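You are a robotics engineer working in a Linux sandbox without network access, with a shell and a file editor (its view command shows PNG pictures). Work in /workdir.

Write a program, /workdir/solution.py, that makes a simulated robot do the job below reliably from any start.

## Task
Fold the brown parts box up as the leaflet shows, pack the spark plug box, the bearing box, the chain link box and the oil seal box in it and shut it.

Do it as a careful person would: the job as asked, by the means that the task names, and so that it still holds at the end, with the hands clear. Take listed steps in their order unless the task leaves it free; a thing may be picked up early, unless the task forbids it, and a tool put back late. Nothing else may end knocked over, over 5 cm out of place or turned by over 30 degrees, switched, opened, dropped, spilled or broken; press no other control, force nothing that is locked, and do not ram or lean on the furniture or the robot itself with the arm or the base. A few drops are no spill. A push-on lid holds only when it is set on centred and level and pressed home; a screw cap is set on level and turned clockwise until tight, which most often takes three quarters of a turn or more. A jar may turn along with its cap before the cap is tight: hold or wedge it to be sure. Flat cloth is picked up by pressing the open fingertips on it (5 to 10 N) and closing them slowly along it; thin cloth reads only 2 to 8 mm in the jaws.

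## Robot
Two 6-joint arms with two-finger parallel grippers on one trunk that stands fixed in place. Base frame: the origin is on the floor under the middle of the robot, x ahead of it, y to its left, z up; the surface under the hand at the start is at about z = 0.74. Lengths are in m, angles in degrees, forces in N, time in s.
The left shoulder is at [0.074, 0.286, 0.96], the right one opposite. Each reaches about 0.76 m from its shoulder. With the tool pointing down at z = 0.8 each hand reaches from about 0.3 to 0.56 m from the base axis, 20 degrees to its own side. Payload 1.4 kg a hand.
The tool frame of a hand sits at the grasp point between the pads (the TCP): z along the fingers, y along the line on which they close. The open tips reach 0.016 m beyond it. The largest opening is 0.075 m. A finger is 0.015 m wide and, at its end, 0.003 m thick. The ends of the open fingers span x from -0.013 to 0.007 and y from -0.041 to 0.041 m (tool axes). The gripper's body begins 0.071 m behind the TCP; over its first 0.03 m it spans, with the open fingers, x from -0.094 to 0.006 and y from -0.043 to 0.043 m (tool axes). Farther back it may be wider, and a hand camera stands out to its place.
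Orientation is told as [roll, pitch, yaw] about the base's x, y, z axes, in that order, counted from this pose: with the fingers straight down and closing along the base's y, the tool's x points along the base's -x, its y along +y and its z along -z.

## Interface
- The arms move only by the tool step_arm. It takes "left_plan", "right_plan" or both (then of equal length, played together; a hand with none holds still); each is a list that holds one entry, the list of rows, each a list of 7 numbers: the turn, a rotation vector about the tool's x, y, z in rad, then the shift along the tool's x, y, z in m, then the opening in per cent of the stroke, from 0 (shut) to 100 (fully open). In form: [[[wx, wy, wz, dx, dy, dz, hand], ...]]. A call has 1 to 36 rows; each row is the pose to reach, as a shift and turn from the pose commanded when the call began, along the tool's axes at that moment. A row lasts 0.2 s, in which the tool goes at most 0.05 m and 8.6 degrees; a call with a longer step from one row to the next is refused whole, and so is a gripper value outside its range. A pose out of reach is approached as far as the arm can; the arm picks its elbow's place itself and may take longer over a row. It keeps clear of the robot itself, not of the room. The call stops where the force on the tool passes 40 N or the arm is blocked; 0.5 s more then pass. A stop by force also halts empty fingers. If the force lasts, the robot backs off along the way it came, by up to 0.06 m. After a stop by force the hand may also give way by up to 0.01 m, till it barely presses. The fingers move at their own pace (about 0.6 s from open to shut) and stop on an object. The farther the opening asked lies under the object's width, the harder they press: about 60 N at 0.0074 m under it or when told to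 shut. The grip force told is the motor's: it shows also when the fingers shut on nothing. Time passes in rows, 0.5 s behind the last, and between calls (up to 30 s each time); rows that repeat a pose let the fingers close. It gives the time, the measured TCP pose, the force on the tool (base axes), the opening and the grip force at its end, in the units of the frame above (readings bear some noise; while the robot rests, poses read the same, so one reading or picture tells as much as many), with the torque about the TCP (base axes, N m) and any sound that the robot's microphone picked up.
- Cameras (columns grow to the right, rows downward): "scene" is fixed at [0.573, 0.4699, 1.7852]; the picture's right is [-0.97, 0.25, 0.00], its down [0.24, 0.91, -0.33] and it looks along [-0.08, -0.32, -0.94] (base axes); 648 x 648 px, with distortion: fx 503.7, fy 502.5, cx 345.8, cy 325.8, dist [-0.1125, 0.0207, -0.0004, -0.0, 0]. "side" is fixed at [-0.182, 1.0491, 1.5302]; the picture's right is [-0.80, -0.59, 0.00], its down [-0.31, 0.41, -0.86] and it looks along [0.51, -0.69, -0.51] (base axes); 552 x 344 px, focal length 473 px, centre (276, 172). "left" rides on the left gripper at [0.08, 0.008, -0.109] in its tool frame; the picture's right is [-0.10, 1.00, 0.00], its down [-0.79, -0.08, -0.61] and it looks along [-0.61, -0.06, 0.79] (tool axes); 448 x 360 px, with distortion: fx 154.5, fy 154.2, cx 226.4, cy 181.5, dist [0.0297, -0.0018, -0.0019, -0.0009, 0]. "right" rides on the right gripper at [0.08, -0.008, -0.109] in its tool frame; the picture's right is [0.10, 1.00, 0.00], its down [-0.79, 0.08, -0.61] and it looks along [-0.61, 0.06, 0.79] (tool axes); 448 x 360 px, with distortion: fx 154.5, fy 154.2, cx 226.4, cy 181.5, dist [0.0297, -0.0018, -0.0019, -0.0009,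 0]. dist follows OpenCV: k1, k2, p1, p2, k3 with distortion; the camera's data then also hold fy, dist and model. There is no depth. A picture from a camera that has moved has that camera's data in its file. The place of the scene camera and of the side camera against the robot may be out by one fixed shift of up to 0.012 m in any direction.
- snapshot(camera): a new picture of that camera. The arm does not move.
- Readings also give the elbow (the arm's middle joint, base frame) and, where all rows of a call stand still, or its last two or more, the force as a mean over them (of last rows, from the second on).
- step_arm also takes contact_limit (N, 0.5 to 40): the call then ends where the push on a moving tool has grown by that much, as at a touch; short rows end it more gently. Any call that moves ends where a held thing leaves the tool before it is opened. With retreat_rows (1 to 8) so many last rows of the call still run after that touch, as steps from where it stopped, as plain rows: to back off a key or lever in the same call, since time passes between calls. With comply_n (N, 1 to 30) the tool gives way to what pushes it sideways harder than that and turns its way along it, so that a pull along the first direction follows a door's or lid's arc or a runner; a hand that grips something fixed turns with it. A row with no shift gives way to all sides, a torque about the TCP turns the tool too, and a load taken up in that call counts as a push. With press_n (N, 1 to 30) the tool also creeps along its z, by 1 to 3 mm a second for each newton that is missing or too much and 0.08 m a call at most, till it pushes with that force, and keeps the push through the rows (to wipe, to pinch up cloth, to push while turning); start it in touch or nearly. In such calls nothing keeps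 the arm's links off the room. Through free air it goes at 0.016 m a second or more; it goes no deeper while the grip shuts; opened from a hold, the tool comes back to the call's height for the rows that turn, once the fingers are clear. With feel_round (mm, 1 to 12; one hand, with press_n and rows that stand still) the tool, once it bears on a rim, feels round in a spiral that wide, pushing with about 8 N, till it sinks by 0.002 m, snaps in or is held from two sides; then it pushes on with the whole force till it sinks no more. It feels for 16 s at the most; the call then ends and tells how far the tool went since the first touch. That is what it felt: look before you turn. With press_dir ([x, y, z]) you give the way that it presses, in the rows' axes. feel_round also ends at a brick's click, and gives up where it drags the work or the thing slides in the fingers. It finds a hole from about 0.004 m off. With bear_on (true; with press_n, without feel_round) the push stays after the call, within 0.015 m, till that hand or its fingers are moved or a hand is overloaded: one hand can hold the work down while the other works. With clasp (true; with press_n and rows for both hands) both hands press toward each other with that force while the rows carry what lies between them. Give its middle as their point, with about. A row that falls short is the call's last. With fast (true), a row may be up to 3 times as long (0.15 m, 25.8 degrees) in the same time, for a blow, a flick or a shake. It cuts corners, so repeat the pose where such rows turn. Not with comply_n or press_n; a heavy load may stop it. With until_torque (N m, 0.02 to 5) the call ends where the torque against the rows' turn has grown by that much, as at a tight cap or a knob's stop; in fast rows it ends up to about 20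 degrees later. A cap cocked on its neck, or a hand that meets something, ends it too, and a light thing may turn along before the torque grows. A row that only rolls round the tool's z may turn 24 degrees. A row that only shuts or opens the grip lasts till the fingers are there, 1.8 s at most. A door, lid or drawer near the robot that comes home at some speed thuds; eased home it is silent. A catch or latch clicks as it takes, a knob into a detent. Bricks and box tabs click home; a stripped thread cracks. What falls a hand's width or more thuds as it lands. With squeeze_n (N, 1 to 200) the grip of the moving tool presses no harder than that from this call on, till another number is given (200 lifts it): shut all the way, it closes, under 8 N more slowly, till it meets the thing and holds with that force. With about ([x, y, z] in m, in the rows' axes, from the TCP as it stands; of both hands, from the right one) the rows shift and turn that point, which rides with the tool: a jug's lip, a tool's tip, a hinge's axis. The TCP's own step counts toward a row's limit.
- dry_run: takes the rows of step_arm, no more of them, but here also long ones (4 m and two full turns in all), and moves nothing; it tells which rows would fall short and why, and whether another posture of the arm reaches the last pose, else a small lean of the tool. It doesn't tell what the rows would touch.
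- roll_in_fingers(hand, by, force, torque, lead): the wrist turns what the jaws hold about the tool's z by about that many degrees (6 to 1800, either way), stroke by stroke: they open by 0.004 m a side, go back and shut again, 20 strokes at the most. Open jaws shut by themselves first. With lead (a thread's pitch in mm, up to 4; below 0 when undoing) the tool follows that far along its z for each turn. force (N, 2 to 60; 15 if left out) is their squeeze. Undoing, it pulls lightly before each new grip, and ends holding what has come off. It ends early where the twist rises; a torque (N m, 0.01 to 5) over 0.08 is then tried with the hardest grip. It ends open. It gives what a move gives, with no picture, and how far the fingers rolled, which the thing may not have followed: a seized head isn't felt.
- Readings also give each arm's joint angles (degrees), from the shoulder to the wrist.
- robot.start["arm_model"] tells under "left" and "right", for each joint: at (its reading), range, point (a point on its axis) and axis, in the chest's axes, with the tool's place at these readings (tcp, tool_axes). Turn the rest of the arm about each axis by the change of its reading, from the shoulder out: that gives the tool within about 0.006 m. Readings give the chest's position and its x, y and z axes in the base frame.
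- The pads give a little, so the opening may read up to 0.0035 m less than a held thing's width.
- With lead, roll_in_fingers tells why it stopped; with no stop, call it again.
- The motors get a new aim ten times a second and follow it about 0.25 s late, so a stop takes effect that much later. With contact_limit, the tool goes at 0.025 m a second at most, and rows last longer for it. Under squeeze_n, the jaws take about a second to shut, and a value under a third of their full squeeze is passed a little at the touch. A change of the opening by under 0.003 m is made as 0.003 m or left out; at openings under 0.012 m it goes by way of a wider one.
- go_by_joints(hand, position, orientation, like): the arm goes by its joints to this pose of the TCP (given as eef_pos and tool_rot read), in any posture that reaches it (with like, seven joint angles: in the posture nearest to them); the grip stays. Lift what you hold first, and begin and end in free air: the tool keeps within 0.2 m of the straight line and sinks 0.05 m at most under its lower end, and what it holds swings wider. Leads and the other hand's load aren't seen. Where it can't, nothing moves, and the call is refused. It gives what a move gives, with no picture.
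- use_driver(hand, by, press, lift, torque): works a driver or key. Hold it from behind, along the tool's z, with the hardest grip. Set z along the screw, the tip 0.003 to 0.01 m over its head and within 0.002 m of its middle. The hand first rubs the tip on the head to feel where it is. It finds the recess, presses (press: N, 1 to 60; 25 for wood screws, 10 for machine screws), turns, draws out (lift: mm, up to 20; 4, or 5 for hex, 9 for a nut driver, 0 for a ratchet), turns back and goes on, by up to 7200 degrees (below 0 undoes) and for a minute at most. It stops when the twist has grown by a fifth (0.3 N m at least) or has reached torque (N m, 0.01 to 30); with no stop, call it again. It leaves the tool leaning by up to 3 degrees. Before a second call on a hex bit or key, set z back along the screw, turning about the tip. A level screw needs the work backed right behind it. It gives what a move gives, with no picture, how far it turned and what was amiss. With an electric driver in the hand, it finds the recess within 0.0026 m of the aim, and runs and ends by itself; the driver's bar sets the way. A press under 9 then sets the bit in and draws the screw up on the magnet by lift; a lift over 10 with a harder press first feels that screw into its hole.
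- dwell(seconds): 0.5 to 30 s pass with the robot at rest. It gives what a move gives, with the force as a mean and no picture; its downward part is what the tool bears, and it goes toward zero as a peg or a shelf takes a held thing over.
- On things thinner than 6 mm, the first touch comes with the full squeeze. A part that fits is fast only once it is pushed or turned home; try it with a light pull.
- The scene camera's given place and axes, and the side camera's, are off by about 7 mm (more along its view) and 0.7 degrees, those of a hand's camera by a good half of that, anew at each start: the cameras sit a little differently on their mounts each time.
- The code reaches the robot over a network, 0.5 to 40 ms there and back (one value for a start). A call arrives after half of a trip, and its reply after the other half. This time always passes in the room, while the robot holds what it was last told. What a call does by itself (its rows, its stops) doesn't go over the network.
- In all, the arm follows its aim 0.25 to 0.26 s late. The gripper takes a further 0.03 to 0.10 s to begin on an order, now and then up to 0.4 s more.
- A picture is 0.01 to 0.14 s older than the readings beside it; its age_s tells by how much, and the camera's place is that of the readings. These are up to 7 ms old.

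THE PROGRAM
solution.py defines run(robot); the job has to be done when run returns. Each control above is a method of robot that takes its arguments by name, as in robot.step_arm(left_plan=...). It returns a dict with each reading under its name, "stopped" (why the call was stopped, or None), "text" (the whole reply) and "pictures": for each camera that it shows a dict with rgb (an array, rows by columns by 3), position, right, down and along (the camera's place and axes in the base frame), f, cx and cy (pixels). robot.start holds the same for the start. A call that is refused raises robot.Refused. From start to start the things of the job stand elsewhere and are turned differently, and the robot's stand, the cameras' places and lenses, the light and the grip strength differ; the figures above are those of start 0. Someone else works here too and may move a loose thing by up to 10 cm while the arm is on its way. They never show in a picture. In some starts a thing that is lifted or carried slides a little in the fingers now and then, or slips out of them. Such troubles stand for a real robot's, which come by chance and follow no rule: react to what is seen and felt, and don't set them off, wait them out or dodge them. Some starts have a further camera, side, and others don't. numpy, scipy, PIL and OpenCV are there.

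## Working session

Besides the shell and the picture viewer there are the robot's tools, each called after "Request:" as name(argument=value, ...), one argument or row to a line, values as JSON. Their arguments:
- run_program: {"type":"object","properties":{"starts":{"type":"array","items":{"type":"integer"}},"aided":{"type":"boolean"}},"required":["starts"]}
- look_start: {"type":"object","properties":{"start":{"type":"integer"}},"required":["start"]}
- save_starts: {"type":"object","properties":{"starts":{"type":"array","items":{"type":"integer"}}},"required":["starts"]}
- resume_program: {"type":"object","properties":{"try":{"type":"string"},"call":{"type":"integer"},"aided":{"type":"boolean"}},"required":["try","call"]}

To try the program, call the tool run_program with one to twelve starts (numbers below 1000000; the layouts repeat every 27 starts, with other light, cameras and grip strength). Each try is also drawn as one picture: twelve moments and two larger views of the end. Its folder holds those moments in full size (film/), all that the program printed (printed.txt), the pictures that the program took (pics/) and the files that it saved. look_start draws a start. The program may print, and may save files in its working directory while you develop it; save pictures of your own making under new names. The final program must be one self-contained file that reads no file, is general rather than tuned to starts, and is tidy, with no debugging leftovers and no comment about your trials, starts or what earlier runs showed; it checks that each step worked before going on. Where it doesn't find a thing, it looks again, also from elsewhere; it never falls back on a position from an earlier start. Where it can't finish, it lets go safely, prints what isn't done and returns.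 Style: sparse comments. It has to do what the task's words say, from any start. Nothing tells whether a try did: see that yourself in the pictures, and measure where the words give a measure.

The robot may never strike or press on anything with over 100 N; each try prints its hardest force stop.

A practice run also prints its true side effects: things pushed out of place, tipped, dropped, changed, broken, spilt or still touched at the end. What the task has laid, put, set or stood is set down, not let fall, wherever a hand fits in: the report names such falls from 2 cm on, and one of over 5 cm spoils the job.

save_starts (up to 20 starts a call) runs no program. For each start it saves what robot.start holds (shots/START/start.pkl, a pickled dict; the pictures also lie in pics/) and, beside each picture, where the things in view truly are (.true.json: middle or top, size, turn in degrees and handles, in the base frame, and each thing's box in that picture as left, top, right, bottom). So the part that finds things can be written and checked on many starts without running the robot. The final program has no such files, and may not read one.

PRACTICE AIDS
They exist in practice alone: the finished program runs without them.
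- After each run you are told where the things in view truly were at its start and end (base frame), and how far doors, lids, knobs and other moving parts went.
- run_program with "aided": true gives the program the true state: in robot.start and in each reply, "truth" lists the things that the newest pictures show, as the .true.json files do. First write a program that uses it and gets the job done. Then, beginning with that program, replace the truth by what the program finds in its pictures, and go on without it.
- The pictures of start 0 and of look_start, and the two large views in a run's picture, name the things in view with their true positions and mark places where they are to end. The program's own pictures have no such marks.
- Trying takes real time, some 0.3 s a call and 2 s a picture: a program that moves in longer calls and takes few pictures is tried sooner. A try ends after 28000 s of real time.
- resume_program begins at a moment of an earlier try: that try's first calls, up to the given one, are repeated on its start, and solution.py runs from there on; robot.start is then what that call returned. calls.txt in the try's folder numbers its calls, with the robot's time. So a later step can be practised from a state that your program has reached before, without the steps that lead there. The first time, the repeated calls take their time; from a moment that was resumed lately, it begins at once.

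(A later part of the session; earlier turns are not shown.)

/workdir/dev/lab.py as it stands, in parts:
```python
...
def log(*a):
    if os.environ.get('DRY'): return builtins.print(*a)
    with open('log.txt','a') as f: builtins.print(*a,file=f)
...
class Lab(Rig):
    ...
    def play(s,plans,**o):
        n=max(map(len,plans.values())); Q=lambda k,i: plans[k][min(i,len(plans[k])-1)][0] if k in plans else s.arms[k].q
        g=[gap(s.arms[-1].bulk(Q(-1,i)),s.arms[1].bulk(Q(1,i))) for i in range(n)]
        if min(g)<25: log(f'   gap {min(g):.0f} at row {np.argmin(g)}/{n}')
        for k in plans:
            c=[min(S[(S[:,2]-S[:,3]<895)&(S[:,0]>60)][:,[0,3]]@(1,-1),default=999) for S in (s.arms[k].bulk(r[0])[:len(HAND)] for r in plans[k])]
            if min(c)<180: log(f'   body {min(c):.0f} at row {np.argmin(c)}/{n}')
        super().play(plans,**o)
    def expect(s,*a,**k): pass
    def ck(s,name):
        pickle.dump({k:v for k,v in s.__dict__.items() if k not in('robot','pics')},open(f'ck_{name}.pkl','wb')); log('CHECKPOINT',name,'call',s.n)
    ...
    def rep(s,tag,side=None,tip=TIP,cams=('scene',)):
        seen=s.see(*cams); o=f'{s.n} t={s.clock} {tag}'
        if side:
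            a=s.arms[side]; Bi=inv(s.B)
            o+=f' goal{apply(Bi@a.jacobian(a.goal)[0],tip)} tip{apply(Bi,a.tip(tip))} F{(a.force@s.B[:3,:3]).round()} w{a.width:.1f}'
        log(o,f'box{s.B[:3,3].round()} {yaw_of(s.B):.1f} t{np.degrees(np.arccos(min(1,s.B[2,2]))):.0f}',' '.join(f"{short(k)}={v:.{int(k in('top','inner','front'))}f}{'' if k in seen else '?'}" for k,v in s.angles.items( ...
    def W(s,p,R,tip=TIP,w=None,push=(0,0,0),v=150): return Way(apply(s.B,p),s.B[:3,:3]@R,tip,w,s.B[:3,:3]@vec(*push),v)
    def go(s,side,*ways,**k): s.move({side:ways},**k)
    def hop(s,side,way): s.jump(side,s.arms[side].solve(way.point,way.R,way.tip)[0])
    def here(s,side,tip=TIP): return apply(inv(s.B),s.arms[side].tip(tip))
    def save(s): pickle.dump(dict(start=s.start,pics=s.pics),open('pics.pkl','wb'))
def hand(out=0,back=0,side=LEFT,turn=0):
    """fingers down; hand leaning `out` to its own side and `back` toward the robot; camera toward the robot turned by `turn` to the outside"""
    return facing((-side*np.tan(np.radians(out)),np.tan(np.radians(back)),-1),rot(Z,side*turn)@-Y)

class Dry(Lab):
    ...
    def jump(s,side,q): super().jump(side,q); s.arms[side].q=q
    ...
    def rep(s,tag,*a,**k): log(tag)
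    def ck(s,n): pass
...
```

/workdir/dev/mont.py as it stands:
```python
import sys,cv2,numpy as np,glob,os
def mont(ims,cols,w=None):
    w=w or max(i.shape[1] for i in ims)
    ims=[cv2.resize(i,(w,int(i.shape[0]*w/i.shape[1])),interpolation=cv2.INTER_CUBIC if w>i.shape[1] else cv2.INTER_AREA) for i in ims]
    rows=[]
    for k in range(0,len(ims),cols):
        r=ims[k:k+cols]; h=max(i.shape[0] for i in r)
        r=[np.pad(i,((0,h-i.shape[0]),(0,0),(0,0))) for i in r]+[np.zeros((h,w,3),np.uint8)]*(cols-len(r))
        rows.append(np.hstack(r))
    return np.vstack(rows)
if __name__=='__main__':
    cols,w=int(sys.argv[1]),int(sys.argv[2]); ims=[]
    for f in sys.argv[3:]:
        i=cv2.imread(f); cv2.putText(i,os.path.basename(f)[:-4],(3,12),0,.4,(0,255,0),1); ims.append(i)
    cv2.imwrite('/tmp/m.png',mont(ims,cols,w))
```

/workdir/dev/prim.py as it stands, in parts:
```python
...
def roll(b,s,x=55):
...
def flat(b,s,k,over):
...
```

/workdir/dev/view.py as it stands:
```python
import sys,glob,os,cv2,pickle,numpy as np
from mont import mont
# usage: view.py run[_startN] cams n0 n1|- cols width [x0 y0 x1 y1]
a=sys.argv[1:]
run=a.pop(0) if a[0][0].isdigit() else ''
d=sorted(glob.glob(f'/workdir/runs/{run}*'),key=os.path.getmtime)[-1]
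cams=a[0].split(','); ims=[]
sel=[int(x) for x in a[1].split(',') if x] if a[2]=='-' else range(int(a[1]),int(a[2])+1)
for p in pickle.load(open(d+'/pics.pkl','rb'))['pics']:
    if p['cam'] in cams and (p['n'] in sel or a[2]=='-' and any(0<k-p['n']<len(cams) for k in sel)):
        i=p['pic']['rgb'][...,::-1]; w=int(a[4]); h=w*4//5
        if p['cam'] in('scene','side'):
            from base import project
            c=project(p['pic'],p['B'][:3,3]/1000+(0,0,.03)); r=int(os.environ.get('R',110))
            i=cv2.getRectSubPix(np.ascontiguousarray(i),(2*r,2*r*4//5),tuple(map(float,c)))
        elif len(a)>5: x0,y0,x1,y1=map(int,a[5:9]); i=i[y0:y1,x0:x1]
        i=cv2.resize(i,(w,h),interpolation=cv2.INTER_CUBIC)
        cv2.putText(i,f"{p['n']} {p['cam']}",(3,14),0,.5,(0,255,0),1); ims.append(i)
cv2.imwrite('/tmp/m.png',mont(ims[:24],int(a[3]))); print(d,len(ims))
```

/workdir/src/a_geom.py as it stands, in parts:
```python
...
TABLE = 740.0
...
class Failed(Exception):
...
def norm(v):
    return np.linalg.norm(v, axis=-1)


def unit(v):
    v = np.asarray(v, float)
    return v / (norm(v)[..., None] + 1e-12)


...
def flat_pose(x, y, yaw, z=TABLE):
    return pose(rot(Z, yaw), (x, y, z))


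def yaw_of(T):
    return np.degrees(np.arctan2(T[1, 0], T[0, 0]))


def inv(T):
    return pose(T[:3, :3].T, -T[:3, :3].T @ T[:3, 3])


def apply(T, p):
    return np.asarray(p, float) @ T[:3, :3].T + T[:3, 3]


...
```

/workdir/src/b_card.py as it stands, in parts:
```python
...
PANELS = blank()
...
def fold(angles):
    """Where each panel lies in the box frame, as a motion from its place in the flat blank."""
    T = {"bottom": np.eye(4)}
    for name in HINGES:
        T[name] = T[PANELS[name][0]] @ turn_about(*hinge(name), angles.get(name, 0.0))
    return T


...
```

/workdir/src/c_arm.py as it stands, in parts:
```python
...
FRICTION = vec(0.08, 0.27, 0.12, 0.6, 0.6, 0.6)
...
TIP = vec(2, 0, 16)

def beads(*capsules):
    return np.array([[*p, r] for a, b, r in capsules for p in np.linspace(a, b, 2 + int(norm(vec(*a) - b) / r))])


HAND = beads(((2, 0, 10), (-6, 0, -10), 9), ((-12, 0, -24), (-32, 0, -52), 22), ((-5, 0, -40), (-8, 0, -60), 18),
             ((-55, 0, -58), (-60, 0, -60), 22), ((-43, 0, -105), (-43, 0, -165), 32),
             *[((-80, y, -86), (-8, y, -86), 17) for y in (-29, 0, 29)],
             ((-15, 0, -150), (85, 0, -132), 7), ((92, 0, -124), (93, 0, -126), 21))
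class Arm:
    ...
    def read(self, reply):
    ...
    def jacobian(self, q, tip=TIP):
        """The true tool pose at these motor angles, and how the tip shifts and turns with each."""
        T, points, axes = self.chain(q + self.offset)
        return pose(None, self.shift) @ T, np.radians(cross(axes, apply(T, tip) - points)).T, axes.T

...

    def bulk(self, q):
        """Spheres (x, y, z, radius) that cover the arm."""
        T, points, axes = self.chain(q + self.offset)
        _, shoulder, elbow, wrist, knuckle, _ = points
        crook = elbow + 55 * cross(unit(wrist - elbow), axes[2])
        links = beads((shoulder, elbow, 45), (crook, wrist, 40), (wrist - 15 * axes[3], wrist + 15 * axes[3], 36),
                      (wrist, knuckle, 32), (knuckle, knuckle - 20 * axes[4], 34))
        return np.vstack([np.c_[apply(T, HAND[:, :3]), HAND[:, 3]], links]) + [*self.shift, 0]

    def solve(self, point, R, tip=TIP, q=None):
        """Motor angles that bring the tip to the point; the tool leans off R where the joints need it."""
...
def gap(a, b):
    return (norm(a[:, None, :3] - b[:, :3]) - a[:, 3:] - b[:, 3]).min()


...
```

View /workdir/runs/051_start0/film.png

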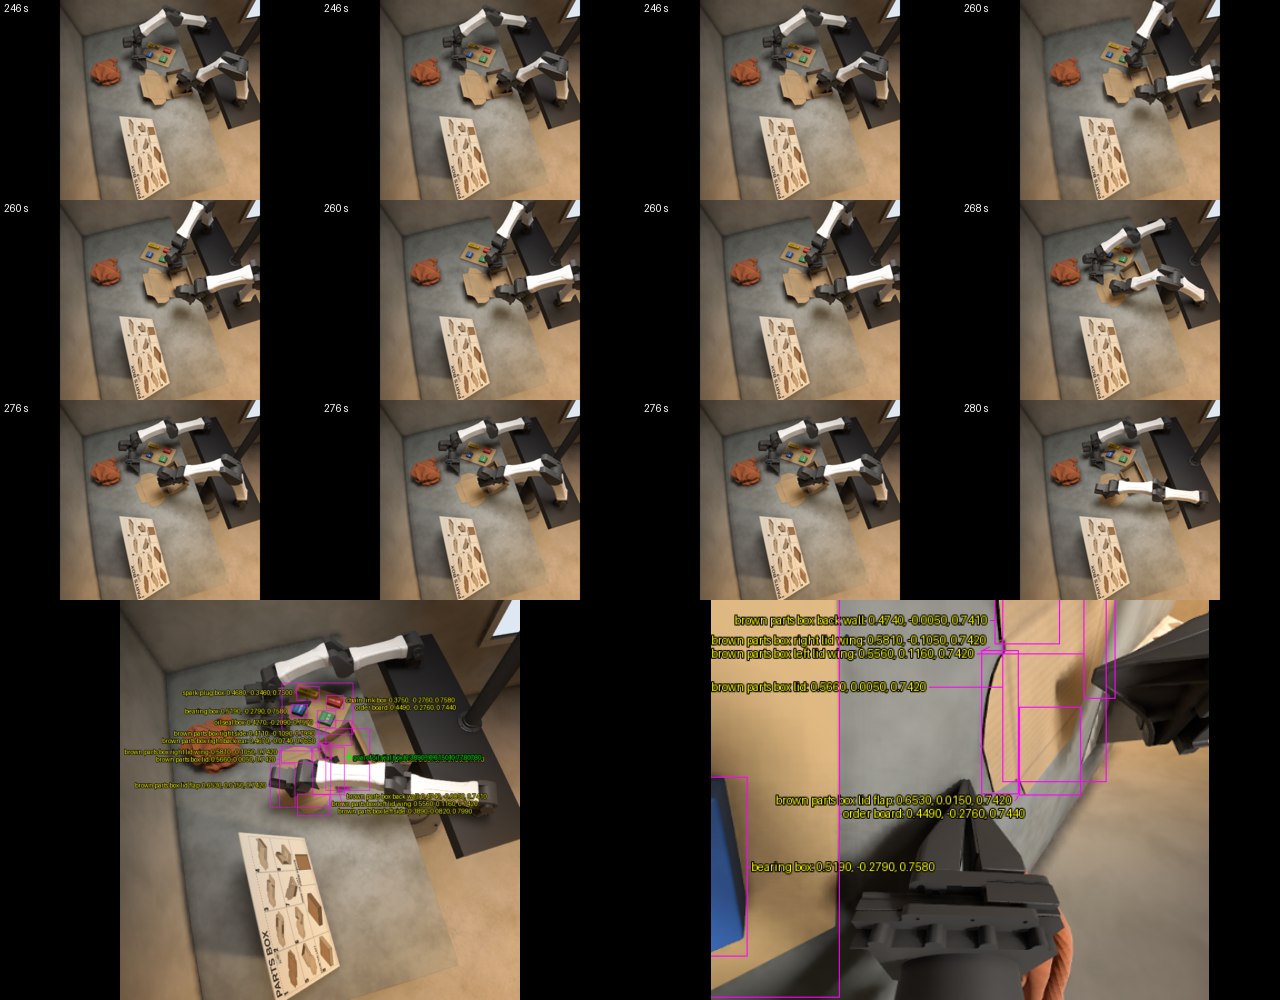

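```bash
cd /workdir && cat /tmp/d.py; cat dev/lay.py; python - <<'E'
import json,glob
for n in (0,3,12):
    t=json.load(open(glob.glob(f'/workdir/shots/{n}/pics/*scene*.true.json')[0]))
    T=t if isinstance(t,list) else t.get('things',t)
    for x in T:
        if 'brown parts box ' not in x['name']: print(n,{k:v for k,v in x.items() if k!='box'})
E
```

```text
import os; os.environ['DRY']='1'
import sys; sys.path[:0]=['/workdir','/workdir/dev']
import prim,solution
from prim import *
def L(robot,start,ck):
    d=pickle.load(open(f'/workdir/runs/{ck[0]}_start{start}/ck_{ck[1]}.pkl','rb'))
    b=Dry(d['B'],d['angles']); b.arms=d['arms']; b.held=d.get('held'); b.save=lambda:0; return b
solution.Lab=L; solution.run(None)
import pickle,json,sys
from base import *
from mont import mont
S=.3
xs=np.arange(1000,100,-1/S); ys=np.arange(800,-560,-1/S)
Y,X_=np.meshgrid(ys,xs); G=np.stack([X_,Y,np.full_like(Y,742)],-1)/1000
ims=[]
for s in range(int(sys.argv[1]),int(sys.argv[2])):
    d=pickle.load(open(f'../shots/{s}/start.pkl','rb')); c=d['pictures']['scene']
    uv=project(c,G).astype('f4'); i=cv2.remap(c['rgb'],uv[...,0],uv[...,1],cv2.INTER_CUBIC)[...,::-1].copy()
    for x in range(200,1000,100): cv2.line(i,(0,int((1000-x)*S)),(6,int((1000-x)*S)),(0,255,0)); cv2.putText(i,str(x//100),(8,int((1000-x)*S)+4),0,.3,(0,255,0))
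    cv2.line(i,(int(800*S),0),(int(800*S),8),(0,255,0)); cv2.drawMarker(i,(int(800*S),int(580*S)),(0,255,0),0,8)
    cv2.putText(i,str(s),(30,14),0,.5,(0,255,0)); ims.append(i)
cv2.imwrite('/tmp/m.png',mont(ims,4))
0 {'name': 'brown parts box', 'centre': [0.434, 0.036, 0.741], 'size': [0.193, 0.143, 0.003], 'yaw': -108.0, 'tilt': 0, 'foot_top_z': [0.74, 0.743]}
0 {'name': 'spark plug box', 'centre': [0.468, -0.346, 0.76], 'size': [0.023, 0.088, 0.022], 'yaw': 53.0, 'tilt': 0, 'foot_top_z': [0.749, 0.771]}
0 {'name': 'bearing box', 'centre': [0.519, -0.279, 0.758], 'size': [0.046, 0.046, 0.018], 'yaw': 53.0, 'tilt': 0, 'foot_top_z': [0.749, 0.767]}
0 {'name': 'chain link box', 'centre': [0.375, -0.276, 0.758], 'size': [0.036, 0.06, 0.018], 'yaw': 53.0, 'tilt': 0, 'foot_top_z': [0.749, 0.767]}
0 {'name': 'oil seal box', 'centre': [0.427, -0.209, 0.757], 'size': [0.05, 0.054, 0.017], 'yaw': 53.0, 'tilt': 0, 'foot_top_z': [0.749, 0.766]}
0 {'name': 'order board', 'centre': [0.449, -0.276, 0.744], 'size': [0.18, 0.24, 0.009], 'yaw': 53.0, 'tilt': 0, 'foot_top_z': [0.74, 0.749]}
3 {'name': 'brown parts box', 'centre': [0.398, 0.111, 0.741], 'size': [0.193, 0.143, 0.003], 'yaw': -75.0, 'tilt': 0, 'foot_top_z': [0.74, 0.743]}
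3 {'name': 'spark plug box', 'centre': [0.404, -0.151, 0.76], 'size': [0.023, 0.088, 0.022], 'yaw': 172.0, 'tilt': 0, 'foot_top_z': [0.749, 0.771]}
3 {'name': 'bearing box', 'centre': [0.32, -0.139, 0.758], 'size': [0.046, 0.046, 0.018], 'yaw': 172.0, 'tilt': 0, 'foot_top_z': [0.749, 0.767]}
3 {'name': 'chain link box', 'centre': [0.387, -0.266, 0.758], 'size': [0.036, 0.06, 0.018], 'yaw': 172.0, 'tilt': 0, 'foot_top_z': [0.749, 0.767]}
3 {'name': 'oil seal box', 'centre': [0.303, -0.254, 0.757], 'size': [0.05, 0.054, 0.017], 'yaw': 172.0, 'tilt': 0, 'foot_top_z': [0.749, 0.766]}
3 {'name': 'order board', 'centre': [0.351, -0.202, 0.744], 'size': [0.18, 0.24, 0.009], 'yaw': 172.0, 'tilt': 0, 'foot_top_z': [0.74, 0.749]}
12 {'name': 'brown parts box', 'centre': [0.408, 0.23, 0.741], 'size': [0.193, 0.143, 0.003], 'yaw': -157.0, 'tilt': 0, 'foot_top_z': [0.74, 0.743]}
12 {'name': 'spark plug box', 'centre': [0.458, -0.211, 0.76], 'size': [0.023, 0.088, 0.022], 'yaw': 156.0, 'tilt': 0, 'foot_top_z': [0.749, 0.771]}
12 {'name': 'bearing box', 'centre': [0.38, -0.176, 0.758], 'size': [0.046, 0.046, 0.018], 'yaw': 156.0, 'tilt': 0, 'foot_top_z': [0.749, 0.767]}
12 {'name': 'chain link box', 'centre': [0.411, -0.317, 0.758], 'size': [0.036, 0.06, 0.018], 'yaw': 156.0, 'tilt': 0, 'foot_top_z': [0.749, 0.767]}
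12 {'name': 'oil seal box', 'centre': [0.333, -0.282, 0.757], 'size': [0.05, 0.054, 0.017], 'yaw': 156.0, 'tilt': 0, 'foot_top_z': [0.749, 0.766]}
12 {'name': 'order board', 'centre': [0.393, -0.246, 0.744], 'size': [0.18, 0.24, 0.009], 'yaw': 156.0, 'tilt': 0, 'foot_top_z': [0.74, 0.749]}
```

```bash
cd /workdir/dev && python lay.py 0 16 && cp /tmp/m.png /tmp/m1.png && python lay.py 16 27
```

```text
(no output)
```

View /tmp/m1.png

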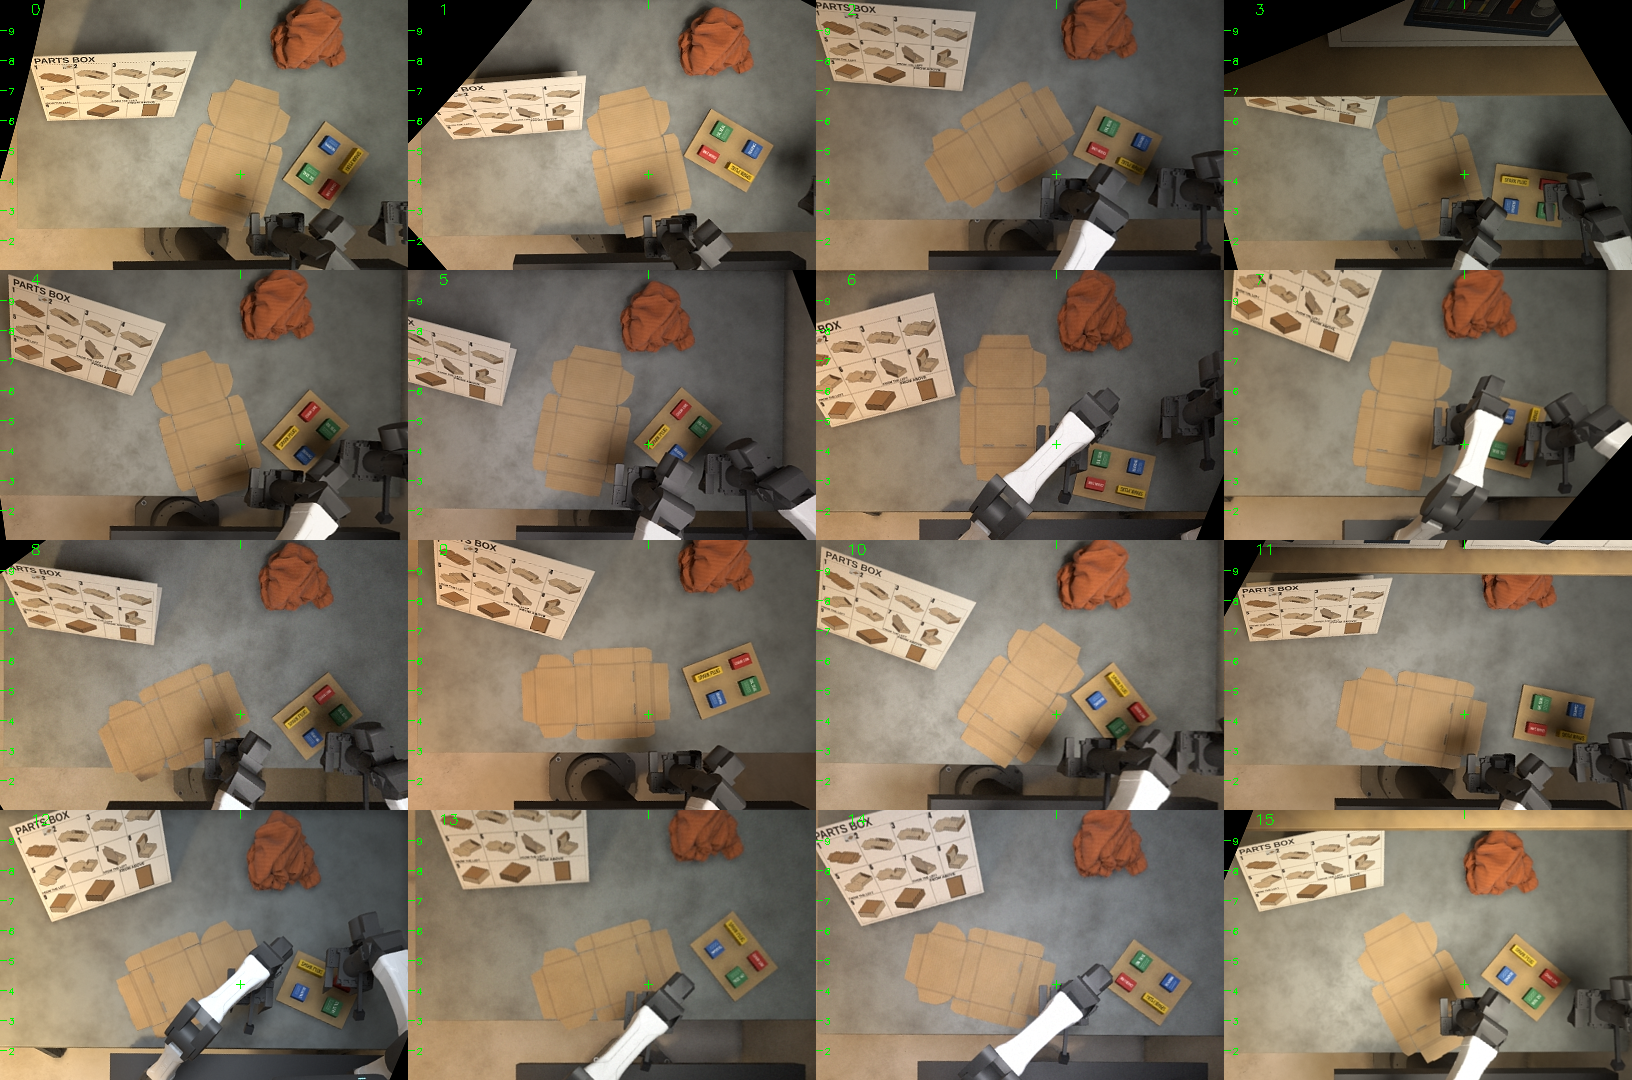

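View /tmp/m.png

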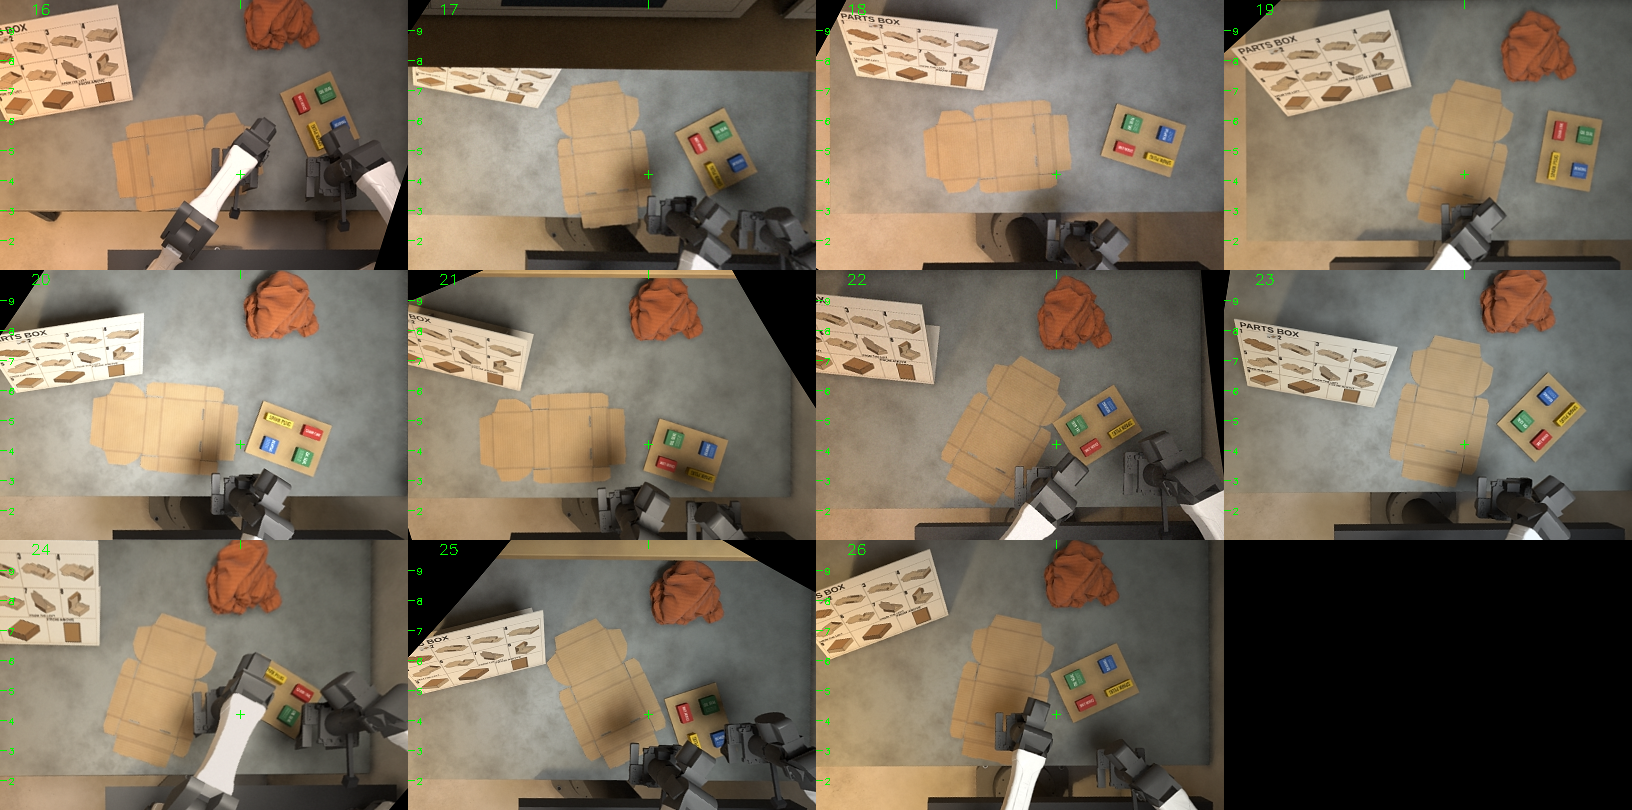

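```bash
cd /workdir && python - <<'E'
import re
p='src/c_arm.py'; s=open(p).read()
s=s.replace('''HAND = beads(((2, 0, 10), (-6, 0, -10), 9), ((-12, 0, -24), (-32, 0, -52), 22), ((-5, 0, -40), (-8, 0, -60), 18),
             ((-55, 0, -58), (-60, 0, -60), 22), ((-43, 0, -105), (-43, 0, -165), 32),
''','''FINGER = beads(((3, 0, 10), (-4, 0, -10), 7), ((-8, 0, -16), (-14, 0, -28), 14), ((-20, 0, -38), (-32, 0, -52), 22),
               ((-5, 0, -40), (-8, 0, -60), 18))
HAND = beads(((-55, 0, -58), (-60, 0, -60), 22), ((-43, 0, -105), (-43, 0, -165), 32),
''')
s=s.replace('''    def bulk(self, q):
        """Spheres (x, y, z, radius) that cover the arm."""''','''    def bulk(self, q, opening=0.0):
        """Spheres (x, y, z, radius) that cover the arm."""''')
s=s.replace('''        return np.vstack([np.c_[apply(T, HAND[:, :3]), HAND[:, 3]], links]) + [*self.shift, 0]''','''        hand = np.vstack([FINGER + (0, opening / 2, 0, 0), FINGER - (0, opening / 2, 0, 0), HAND])
        return np.vstack([np.c_[apply(T, hand[:, :3]), hand[:, 3]], links]) + [*self.shift, 0]''')
s=s.replace("\n\n\n\ndef beads","\n\n\ndef beads")
s+='''
    def room(self, spheres):
        """How much room the spheres have toward the table and the robot's stand."""
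        x, _, z, r = spheres.T
        return min((z - r).min() - TABLE, np.maximum(x - r - 165, z - r - 880).min())

    def route(self, side, way):
        """The shortest clear path through the joints, by way of raised and drawn-back places."""
        arm, other = self.arms[side], self.arms[-side]
        others, opening = other.bulk(other.q, other.width), max(arm.opening, way.opening or 0)
        end, miss, _ = arm.solve(way.point, way.R, way.tip)
        if miss > 6:
            raise Failed(f"the {arm.name} hand can't reach {np.round(way.point)}")

        def room(q):
            spheres = arm.bulk(q, opening)
            return min(self.room(spheres), gap(spheres, others) - 15)

        def stops(q):
            T = arm.jacobian(q)[0]
            shifts = [-60 * T[:3, 2], 60 * Z, 130 * Z, 60 * Z - 90 * T[:3, 2], (0, -side * 90, 100), (-40, -side * 150, 140)]
            return [q] + [arm.solve(apply(T, TIP) + d, T[:3, :3], TIP, q)[0] for d in shifts]

        def length(path):
            return np.abs(np.diff(path, axis=0) * (3, 3, 2, 1, 1, 0.7)).max(1).sum()

        def shortfall(path, limit):
            worst, done, total = 0, 0, length(path)
            for a, b in zip(path, path[1:]):
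                step = length([a, b])
                for t in np.linspace(0, 1, int(step / 6) + 2)[1:]:
                    wanted = min(25, first + (done + t * step) / 3, last + (total - done - t * step) / 3)
                    worst = max(worst, wanted - room(a + t * (b - a)))
                    if worst >= limit:
                        return worst
                done += step
            return worst

        first, last = room(arm.goal) - 3, room(end) - 3
        best, least = None, np.inf
        for path in sorted(([arm.goal, a, b, end] for a in stops(arm.goal) for b in stops(end)), key=length):
            short = shortfall(path, least)
            if short < least:
                best, least = path, short
            if least == 0:
                break
        self.least = least  # build: drop
        if least > 25:
            raise Failed(f"no clear way for the {arm.name} hand")
        return best

    def travel(self, side, way, **options):
        arm, rows = self.arms[side], []
        path, aim = self.route(side, way), arm.aim
        opening = arm.opening if way.opening is None else way.opening
        for a, b in zip(path, path[1:]):
            drag = np.clip(3 * (b - a), -FRICTION, FRICTION)
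            while np.abs(b - a).max() > 1e-6:
                step = b + drag - aim
                pace = norm(arm.jacobian(aim)[1] @ step) / 36, norm(arm.jacobian(aim)[2] @ step) / 7, np.abs(step).max() / 9
                aim = aim + step / max(1, *pace)
                rows.append((aim - drag, drag, np.zeros(3), aim, opening))
                if max(pace) <= 1:
                    break
        self.play({side: rows or [(arm.goal, arm.drag, arm.push, aim, opening)]}, **options)
'''
open(p,'w').write(s)
p='src/b_card.py'; s=open(p).read()
s+='''

def beyond(outline, points):
    """How far points lie outside a convex outline that runs anticlockwise."""
    corners = np.array(outline, float)
    along = unit(np.roll(corners, -1, 0) - corners)
    normals = np.c_[along[:, 1], -along[:, 0]]
    return (points[..., :2] @ normals.T - (normals * corners).sum(1)).max(-1)


def slab_gap(spheres, T, outline, low, high):
    p = apply(inv(T), spheres[:, :3])
    off = np.maximum(low - p[:, 2], p[:, 2] - high)
    return (np.hypot(beyond(outline, p).clip(0), off.clip(0)) - spheres[:, 3]).min()
'''
open(p,'w').write(s)
p='dev/lab.py'; s=open(p).read()
s=s.replace("    def expect(s,*a,**k): pass","""    def room(s,S):
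        key=(s.B.tobytes(),tuple(s.angles.values()))
        if getattr(s,'key',None)!=key: s.key=key; s.F={k:s.B@T for k,T in fold(s.angles).items()}
        return min(super().room(S),*[slab_gap(S,T,PANELS[k][3],0,3) for k,T in s.F.items()])
    def expect(s,*a,**k): pass""")
s=s.replace("def hop(s,side,way): s.jump(side,s.arms[side].solve(way.point,way.R,way.tip)[0])","def hop(s,side,way):\n        s.travel(side,way)\n        if s.least>0: log('   route short',round(s.least))")
s=s.replace("[:len(HAND)]","[:len(HAND)+2*len(FINGER)]")
open(p,'w').write(s)
E
cd dev && python - <<'E'
from lab import *
for k,(p,a,w,o) in PANELS.items():
    O=np.array(o,float); print(k, beyond(o,O.mean(0)).round(1), beyond(o,O).max().round(2))
E
cd .. && time python /tmp/d.py
```

```text
bottom -71.6 0.0
front -25.5 0.0
top -3.3 0.0
inner -25.3 0.0
back -25.5 0.0
lid -66.2 0.0
flap -22.9 0.0
('side', -1) -25.7 0.0
('front ear', -1) -20.0 0.0
('back ear', -1) -20.4 0.0
('wing', -1) -19.6 0.0
('side', 1) -25.7 0.0
('front ear', 1) -20.0 0.0
('back ear', 1) -20.4 0.0
('wing', 1) -19.6 0.0
shifted
flat
   lean off right [6, 6, 6, 5, 3, 2, 0, 1, 0]
over
   lean off right [0, 2, 4, 6, 6, 7]
off
flat
over
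off
flat
over
off
real	0m2.912s
user	0m3.082s
sys	0m0.032s
```

```bash
cd /workdir && cat >> dev/prim.py <<'E'

ITEMS={'chain link box':((36,60,18),(-59,-14,0)),'bearing box':((46,46,18),(-6,-21,0)),'oil seal box':((50,54,17),(54,-17,0)),'spark plug box':((23,88,22),(0,37,90))}
def rect(a,b): return [(-a/2,-b/2),(a/2,-b/2),(a/2,b/2),(-a/2,b/2)]
def items(b):
    b.items=getattr(b,'items',{})
    for t in b.start['truth']+list(getattr(b,'truth',[])):
        if t['name'] in ITEMS: c=1000*vec(*t['centre']); b.items[t['name']]=flat_pose(c[0],c[1],t['yaw'],1000*t['foot_top_z'][0])
def pack(b,name,N=12):
    s=RIGHT; arm=b.arms[s]; size,(x,y,t)=ITEMS[name]; T=b.items[name]; S=b.B@flat_pose(x,y,t,3); C=[]
    for turn in (0,90,180,270):
        if turn%180 and abs(size[0]-size[1])>5: continue
        for lean in (20,10,0):
            R=hand(lean,0,s,90); G=rot(Z,turn-t)@R
            e=[arm.solve(apply(F,(0,0,4)),F[:3,:3]@M,TIP,vec(0,20,90,0,90,0)*0+arm.goal) for F,M in ((T,G),(S,rot(Z,-t)@R))]
            C.append((sum(k[1]+k[2] for k in e)+abs(lean-18)*.15,turn,lean,G,R))
    c,turn,lean,G,R=min(C,key=lambda k:k[0]); w=abs(G[:2,1])@size[:2]; log(name,'cost',round(c,1),turn,lean,w)
    P=lambda h,**k: Way(apply(T,(0,0,4+h)),T[:3,:3]@G,**k); Q=lambda h,**k: Way(apply(b.B,(x,y,7+h)),b.B[:3,:3]@R,**k)
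    b.hop(s,P(60,opening=min(75,w+22))); b.rep('hover',s,TIP,('right',)); b.go(s,P(20),P(0,speed=60)); b.go(s,*[P(0,opening=0)]*6,squeeze_n=N); b.rep('grip',s,TIP,('right',))
    b.go(s,P(75)); b.hop(s,Q(75)); b.rep('over',s,TIP,('right','scene')); b.go(s,Q(15),Q(0,speed=40),Q(0,push=-2*Z)); b.go(s,*[Q(0,opening=w+8)]*2,Q(75,speed=100),squeeze_n=200); b.rep('placed',s,TIP,('right','scene')); items(b)
    D=inv(b.B)@b.items[name]; log('  at',D[:3,3],round(yaw_of(D)))
E
cat > solution.py <<'E'
import sys
sys.path.insert(0,'/workdir/dev')
from prim import *
def run(robot):
    b=Lab(robot,0,('051','near')); W=b.W
    try:
        items(b); b.hop(LEFT,W((-230,0,150),hand(20,10,LEFT,45)))
        for n in ITEMS: pack(b,n)
        b.ck('packed')
        flat(b,RIGHT,'flap',120); b.ck('flap')
        flat(b,RIGHT,('wing',RIGHT),176); b.ck('wingR')
        flat(b,LEFT,('wing',LEFT),176); b.ck('wingL')
    except Failed as e: log(e)
    finally: b.save()
E
sed -i 's/b.arms=d\[.arms.\];/b.arms=d["arms"]; b.start=d["start"];/' /tmp/d.py; time python /tmp/d.py
```

```text
chain link box cost 0.3 180 20 59.99999999987978
hover
grip
over
placed
  at [294.3  31.9   9. ] 144
bearing box cost 0.3 90 20 45.999999999907836
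hover
grip
over
placed
  at [296.  175.9   9. ] 144
oil seal box cost 0.3 90 20 49.99999999989982
hover
grip
over
placed
  at [226.8  83.3   9. ] 144
spark plug box cost 0.3 180 20 22.999999999953925
hover
grip
over
placed
  at [363.5 125.5   9. ] 144
flat
   lean off right [5, 6, 6, 4, 3, 1, 0, 0, 0]
over
   lean off right [0, 1, 3, 6, 6, 6]
off
flat
over
off
flat
over
off
real	0m4.679s
user	0m4.819s
sys	0m0.064s
```

Request:
resume_program(
  try="051_start0",
  call=176,
  aided=true,
)

```text
start 0: the program ran to its end; ended at 393 s after 95 calls; force stops 0; side effects: pk seal broken; picture: runs/052_start0/film.png
truly, at the start (base frame, m): brown parts box middle [0.434, 0.036, 0.741], turned -108.0 degrees; spark plug box middle [0.468, -0.346, 0.76], turned 53.0 degrees; brown parts box inside top [0.436, 0.035, 0.743], turned -108.0 degrees; bearing box middle [0.519, -0.279, 0.758], turned 53.0 degrees; chain link box middle [0.375, -0.276, 0.758], turned 53.0 degrees; oil seal box middle [0.427, -0.209, 0.757], turned 53.0 degrees; brown parts box inner wall middle [0.287, 0.083, 0.741], turned to -0.0 degrees (shut 90.0, open 0.0); brown parts box wall top middle [0.314, 0.074, 0.741], turned to -0.0 degrees (shut 90.0, open 0.0); brown parts box front wall middle [0.341, 0.066, 0.741], turned to -0.0 degrees (shut 90.0, open 0.0); brown parts box right front ear middle [0.304, -0.051, 0.741], turned to -0.0 degrees (shut 90.0, open 0.0); brown parts box right side middle [0.397, -0.08, 0.741], turned to 0.0 degrees (shut 90.0, open 0.0); brown parts box left front ear middle [0.378, 0.182, 0.741], turned to -0.0 degrees (shut 90.0, open 0.0); order board middle [0.449, -0.276, 0.744], turned 53.0 degrees; brown parts box left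 side middle [0.471, 0.152, 0.741], turned to 0.0 degrees (shut 90.0, open 0.0); brown parts box back wall middle [0.527, 0.006, 0.741], turned to -0.0 degrees (shut 90.0, open 0.0); brown parts box right back ear middle [0.489, -0.11, 0.741], turned to 0.0 degrees (shut 90.0, open 0.0)
truly, at the end (base frame, m): brown parts box middle [0.34, 0.018, 0.741], turned -89.0 degrees; spark plug box middle [0.375, 0.019, 0.754], turned -180.0 degrees; brown parts box inside top [0.342, 0.018, 0.743], turned -89.0 degrees; bearing box middle [0.32, 0.023, 0.752], turned 180.0 degrees; chain link box middle [0.326, 0.071, 0.773], turned 90.0 degrees; oil seal box middle [0.322, -0.035, 0.751], turned -180.0 degrees; brown parts box lid middle [0.529, 0.02, 0.747], turned to -0.1 degrees (shut 90.0, open 0.0); brown parts box lid flap middle [0.613, 0.021, 0.762], turned to 33.8 degrees (shut 90.0, open 0.0); brown parts box left lid wing middle [0.531, 0.131, 0.747], turned to 0.1 degrees (shut 90.0, open 0.0); brown parts box back wall middle [0.437, 0.019, 0.743], turned to 2.6 degrees (shut 90.0, open 0.0); brown parts box right lid wing middle [0.534, -0.091, 0.747], turned to 0.5 degrees (shut 90.0, open 0.0); brown parts box right back ear middle [0.41, -0.049, 0.767], turned to 88.8 degrees (shut 90.0, open 0.0); brown parts box left back ear middle [0.408, 0.086, 0.767], turned to 89.4 degrees (shut 90.0, open 0.0); brown parts box right side middle [0.341, -0.079, 0.767], turned to 90.3 degrees (shut 90.0, open 0.0); brown parts box left side middle [0.339, 0.114, 0.767], turned to 90.4 degrees (shut 90.0, open 0.0); brown parts box wall top middle [0.272, 0.017, 0.793], turned to 80.0 degrees (shut 90.0, open 0.0)
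truly, parts that move: brown parts box inner wall turns from 90 (shut) to 0 (open) degrees: -0 at the start, -0 to 99.1 on the way, 99.1 at the end; brown parts box wall top turns from 90 (shut) to 0 (open) degrees: -0 at the start, -0 to 80 on the way, 80 at the end; brown parts box front wall turns from 90 (shut) to 0 (open) degrees: -0 at the start, -0 to 89.5 on the way, 89.5 at the end; brown parts box right front ear turns from 90 (shut) to 0 (open) degrees: -0 at the start, -0 to 89.6 on the way, 89.6 at the end; brown parts box right side turns from 90 (shut) to 0 (open) degrees: 0 at the start, 0 to 90.3 on the way, 90.3 at the end; brown parts box left front ear turns from 90 (shut) to 0 (open) degrees: -0 at the start, -0 to 89.6 on the way, 89.6 at the end; brown parts box left side turns from 90 (shut) to 0 (open) degrees: 0 at the start, 0 to 90.4 on the way, 90.4 at the end; brown parts box back wall turns from 90 (shut) to 0 (open) degrees: -0 at the start, -0.1 to 33.9 on the way, 2.6 at the end
```

```bash
cd /workdir && dev/l2
```

```text
== 052_start0
chain link box cost 0.3 180 20 59.99999999987978
179 hover goal[294.1 34.1 73 ] tip[294.2 32.3 72 ] F[-1 4 -1] w75.2 box[346 19 740] -91.0 t0 Rs=90 Ls=90 back=95? Rbe=89 Lbe=90 lid=-87?
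182 grip goal[294.1 34.1 13 ] tip[294.3 37 12.3] F[ 0 -0 1] w17.2 box[346 19 740] -91.0 t0 Rs=90 Ls=90 back=98? Rbe=89 Lbe=90 lid=-90?
186 over goal[-59.2 -13.3 82 ] tip[-58.2 -15.6 81.5] F[ 6 -6 -0] w17.2 box[346 19 740] -90.5 t0 Rs=90 Ls=90 back=34 Rbe=89 Lbe=90
190 placed goal[-58.3 -11.4 82 ] tip[-60.3 -7 81.3] F[-1 1 -3] w68.0 box[343 19 740] -90.3 t0 Rs=90 Ls=90 back=33 Rbe=89 Lbe=89
 at [-53.5 -13.7 3 ] 179
bearing box cost 0.3 90 20 45.999999999907836
192 hover goal[297.4 177.4 73 ] tip[299.7 172.5 73.6] F[-0 -1 2] w68.0 box[343 19 740] -90.3 t0 Rs=90 Ls=90 back=38? Rbe=89 Lbe=89 lid=-8?
195 grip goal[297.4 177.4 13 ] tip[298.3 178 12.3] F[-0 2 1] w45.6 box[343 19 740] -90.3 t0 Rs=90 Ls=90 back=42? Rbe=89 Lbe=89 lid=-16?
199 over goal[ -6 -21 82] tip[ -7 -22.5 80.5] F[-4 5 -1] w45.6 box[343 19 740] -90.3 t0 Rs=90 Ls=90 back=33 Rbe=89 Lbe=89
203 placed goal[ -6.2 -18.1 82 ] tip[ -9 -17 81.5] F[-0 -0 -3] w54.4 box[340 19 740] -91.5 t0 Rs=90 Ls=90 back=33 Rbe=89 Lbe=89
 at [ -5.7 -20.6 3 ] -90
oil seal box cost 0.3 90 20 49.99999999989982
205 hover goal[225.5 91.4 73 ] tip[226.5 86.4 73.3] F[-1 -0 2] w72.4 box[340 19 740] -91.5 t0 Rs=90 Ls=90 back=33 Rbe=89 Lbe=89
208 grip goal[225.5 91.4 13 ] tip[224 91.3 12.2] F[ 2 -4 1] w48.8 box[340 19 740] -91.5 t0 Rs=90 Ls=90 back=33 Rbe=89 Lbe=89
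212 over goal[ 54.1 -17 82 ] tip[ 53.5 -16.7 82.3] F[-4 4 -2] w48.8 box[340 19 740] -91.5 t0 Rs=90 Ls=90 back=33 Rbe=89 Lbe=89
 SOUND 214 step_arm heard: crack
 # 214 ['heard: crack'] [array([5., 0., 0]), array([-0., 0., -3])]
216 placed goal[ 54 -16.2 82 ] tip[ 51.3 -14.3 82.1] F[-0 -0 -3] w57.6 box[340 19 740] -91.7 t0 Rs=90 Ls=90 back=33 Rbe=89 Lbe=89
 at [ 52.4 -18.2 3 ] -90
spark plug box cost 0.3 180 20 22.999999999953925
218 hover goal[360.8 139.4 73 ] tip[361.5 138.6 71.1] F[-0 -5 1] w45.6 box[340 19 740] -91.8 t0 Rs=90? Ls=90 back=33 Rbe=89? Lbe=89
221 grip goal[360.5 139.5 13 ] tip[362.2 141.1 12.7] F[-0 -6 1] w22.4 box[340 19 740] -91.8 t0 Rs=90 Ls=90 back=54? Rbe=89? Lbe=89 lid=-37?
225 over goal[ 0.2 37.1 82 ] tip[ 0.7 34.4 80.7] F[ 6 -6 -0] w22.4 box[340 19 740] -91.7 t0 Rs=90 Ls=90 back=33 Rbe=89 Lbe=89
229 placed goal[ 0 37 82] tip[-3.5 36.6 82.5] F[-0 -0 -3] w30.4 box[340 19 740] -91.7 t0 Rs=90 Ls=90 back=33 Rbe=89 Lbe=89
 at [-1.3 35.2 3 ] -90
CHECKPOINT packed call 229
237 flat goal[ 10 164.8 3 ] tip[ 10.2 159 2.7] F[-7 -3 26] w0.0 box[340 19 740] -91.7 t0 Rs=90 Ls=90 Rbe=89 Lbe=89 lid=7 flap=12
239 over goal[ 55.6 246.2 32 ] tip[ 71.9 268.9 17.3] F[ 3 17 -6] w0.0 box[340 17 740] -92.2 t0 Rs=90 Ls=90 Rbe=89 Lbe=89 flap=71
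243 off goal[129.4 291.4 55.4] tip[130.1 289.6 53.4] F[-0 0 -3] w0.0 box[342 15 740] -91.1 t0 Rs=90 Ls=90 back=3 Rbe=89 Lbe=89 flap=34
CHECKPOINT flap call 243
251 flat goal[ 18.7 191.6 3 ] tip[ 19.1 187.6 -1.8] F[-5 -3 18] w0.0 box[340 18 740] -89.3 t0 Rs=90 Ls=90 Rbe=89 Lbe=89 flap=34
253 over goal[ 69.8 205.1 7.4] tip[ 73 201.8 0.4] F[ 6 -8 12] w0.0 box[340 18 740] -89.5 t0 Rs=90 Ls=90 Rbe=89 Lbe=89 flap=34
257 off goal[176.5 201.6 82.7] tip[177.1 201.7 82.8] F[ 1 -1 -4] w0.0 box[340 17 740] -89.4 t0 Rs=90 Ls=90 back=3 Rbe=89 Lbe=89 flap=34
CHECKPOINT wingR call 257
265 flat goal[-10 190 3] tip[ -8.8 187.2 -1.3] F[ 3 -3 20] w0.0 box[340 17 740] -89.4 t0 Rs=90 Ls=90 Rbe=89 Lbe=89 flap=34
267 over goal[-61.3 205 7.4] tip[-64.4 201.5 0.3] F[-2 -3 11] w0.0 box[340 17 740] -89.4 t0 Rs=90 Ls=90 Rbe=89 Lbe=89 flap=34
271 off goal[-168.1 204.9 82.7] tip[-168.3 203.8 81.9] F[-0 0 -4] w0.0 box[340 18 740] -89.5 t0 Rs=90 Ls=90 back=3 Rbe=89 Lbe=89 flap=34
CHECKPOINT wingL call 271
```

```bash
cd /workdir/dev && python view.py right,scene 179,182,185,186,190,228,229,236,237,239,242,243 - 4 400
```

```text
/workdir/runs/052_start0 13
```

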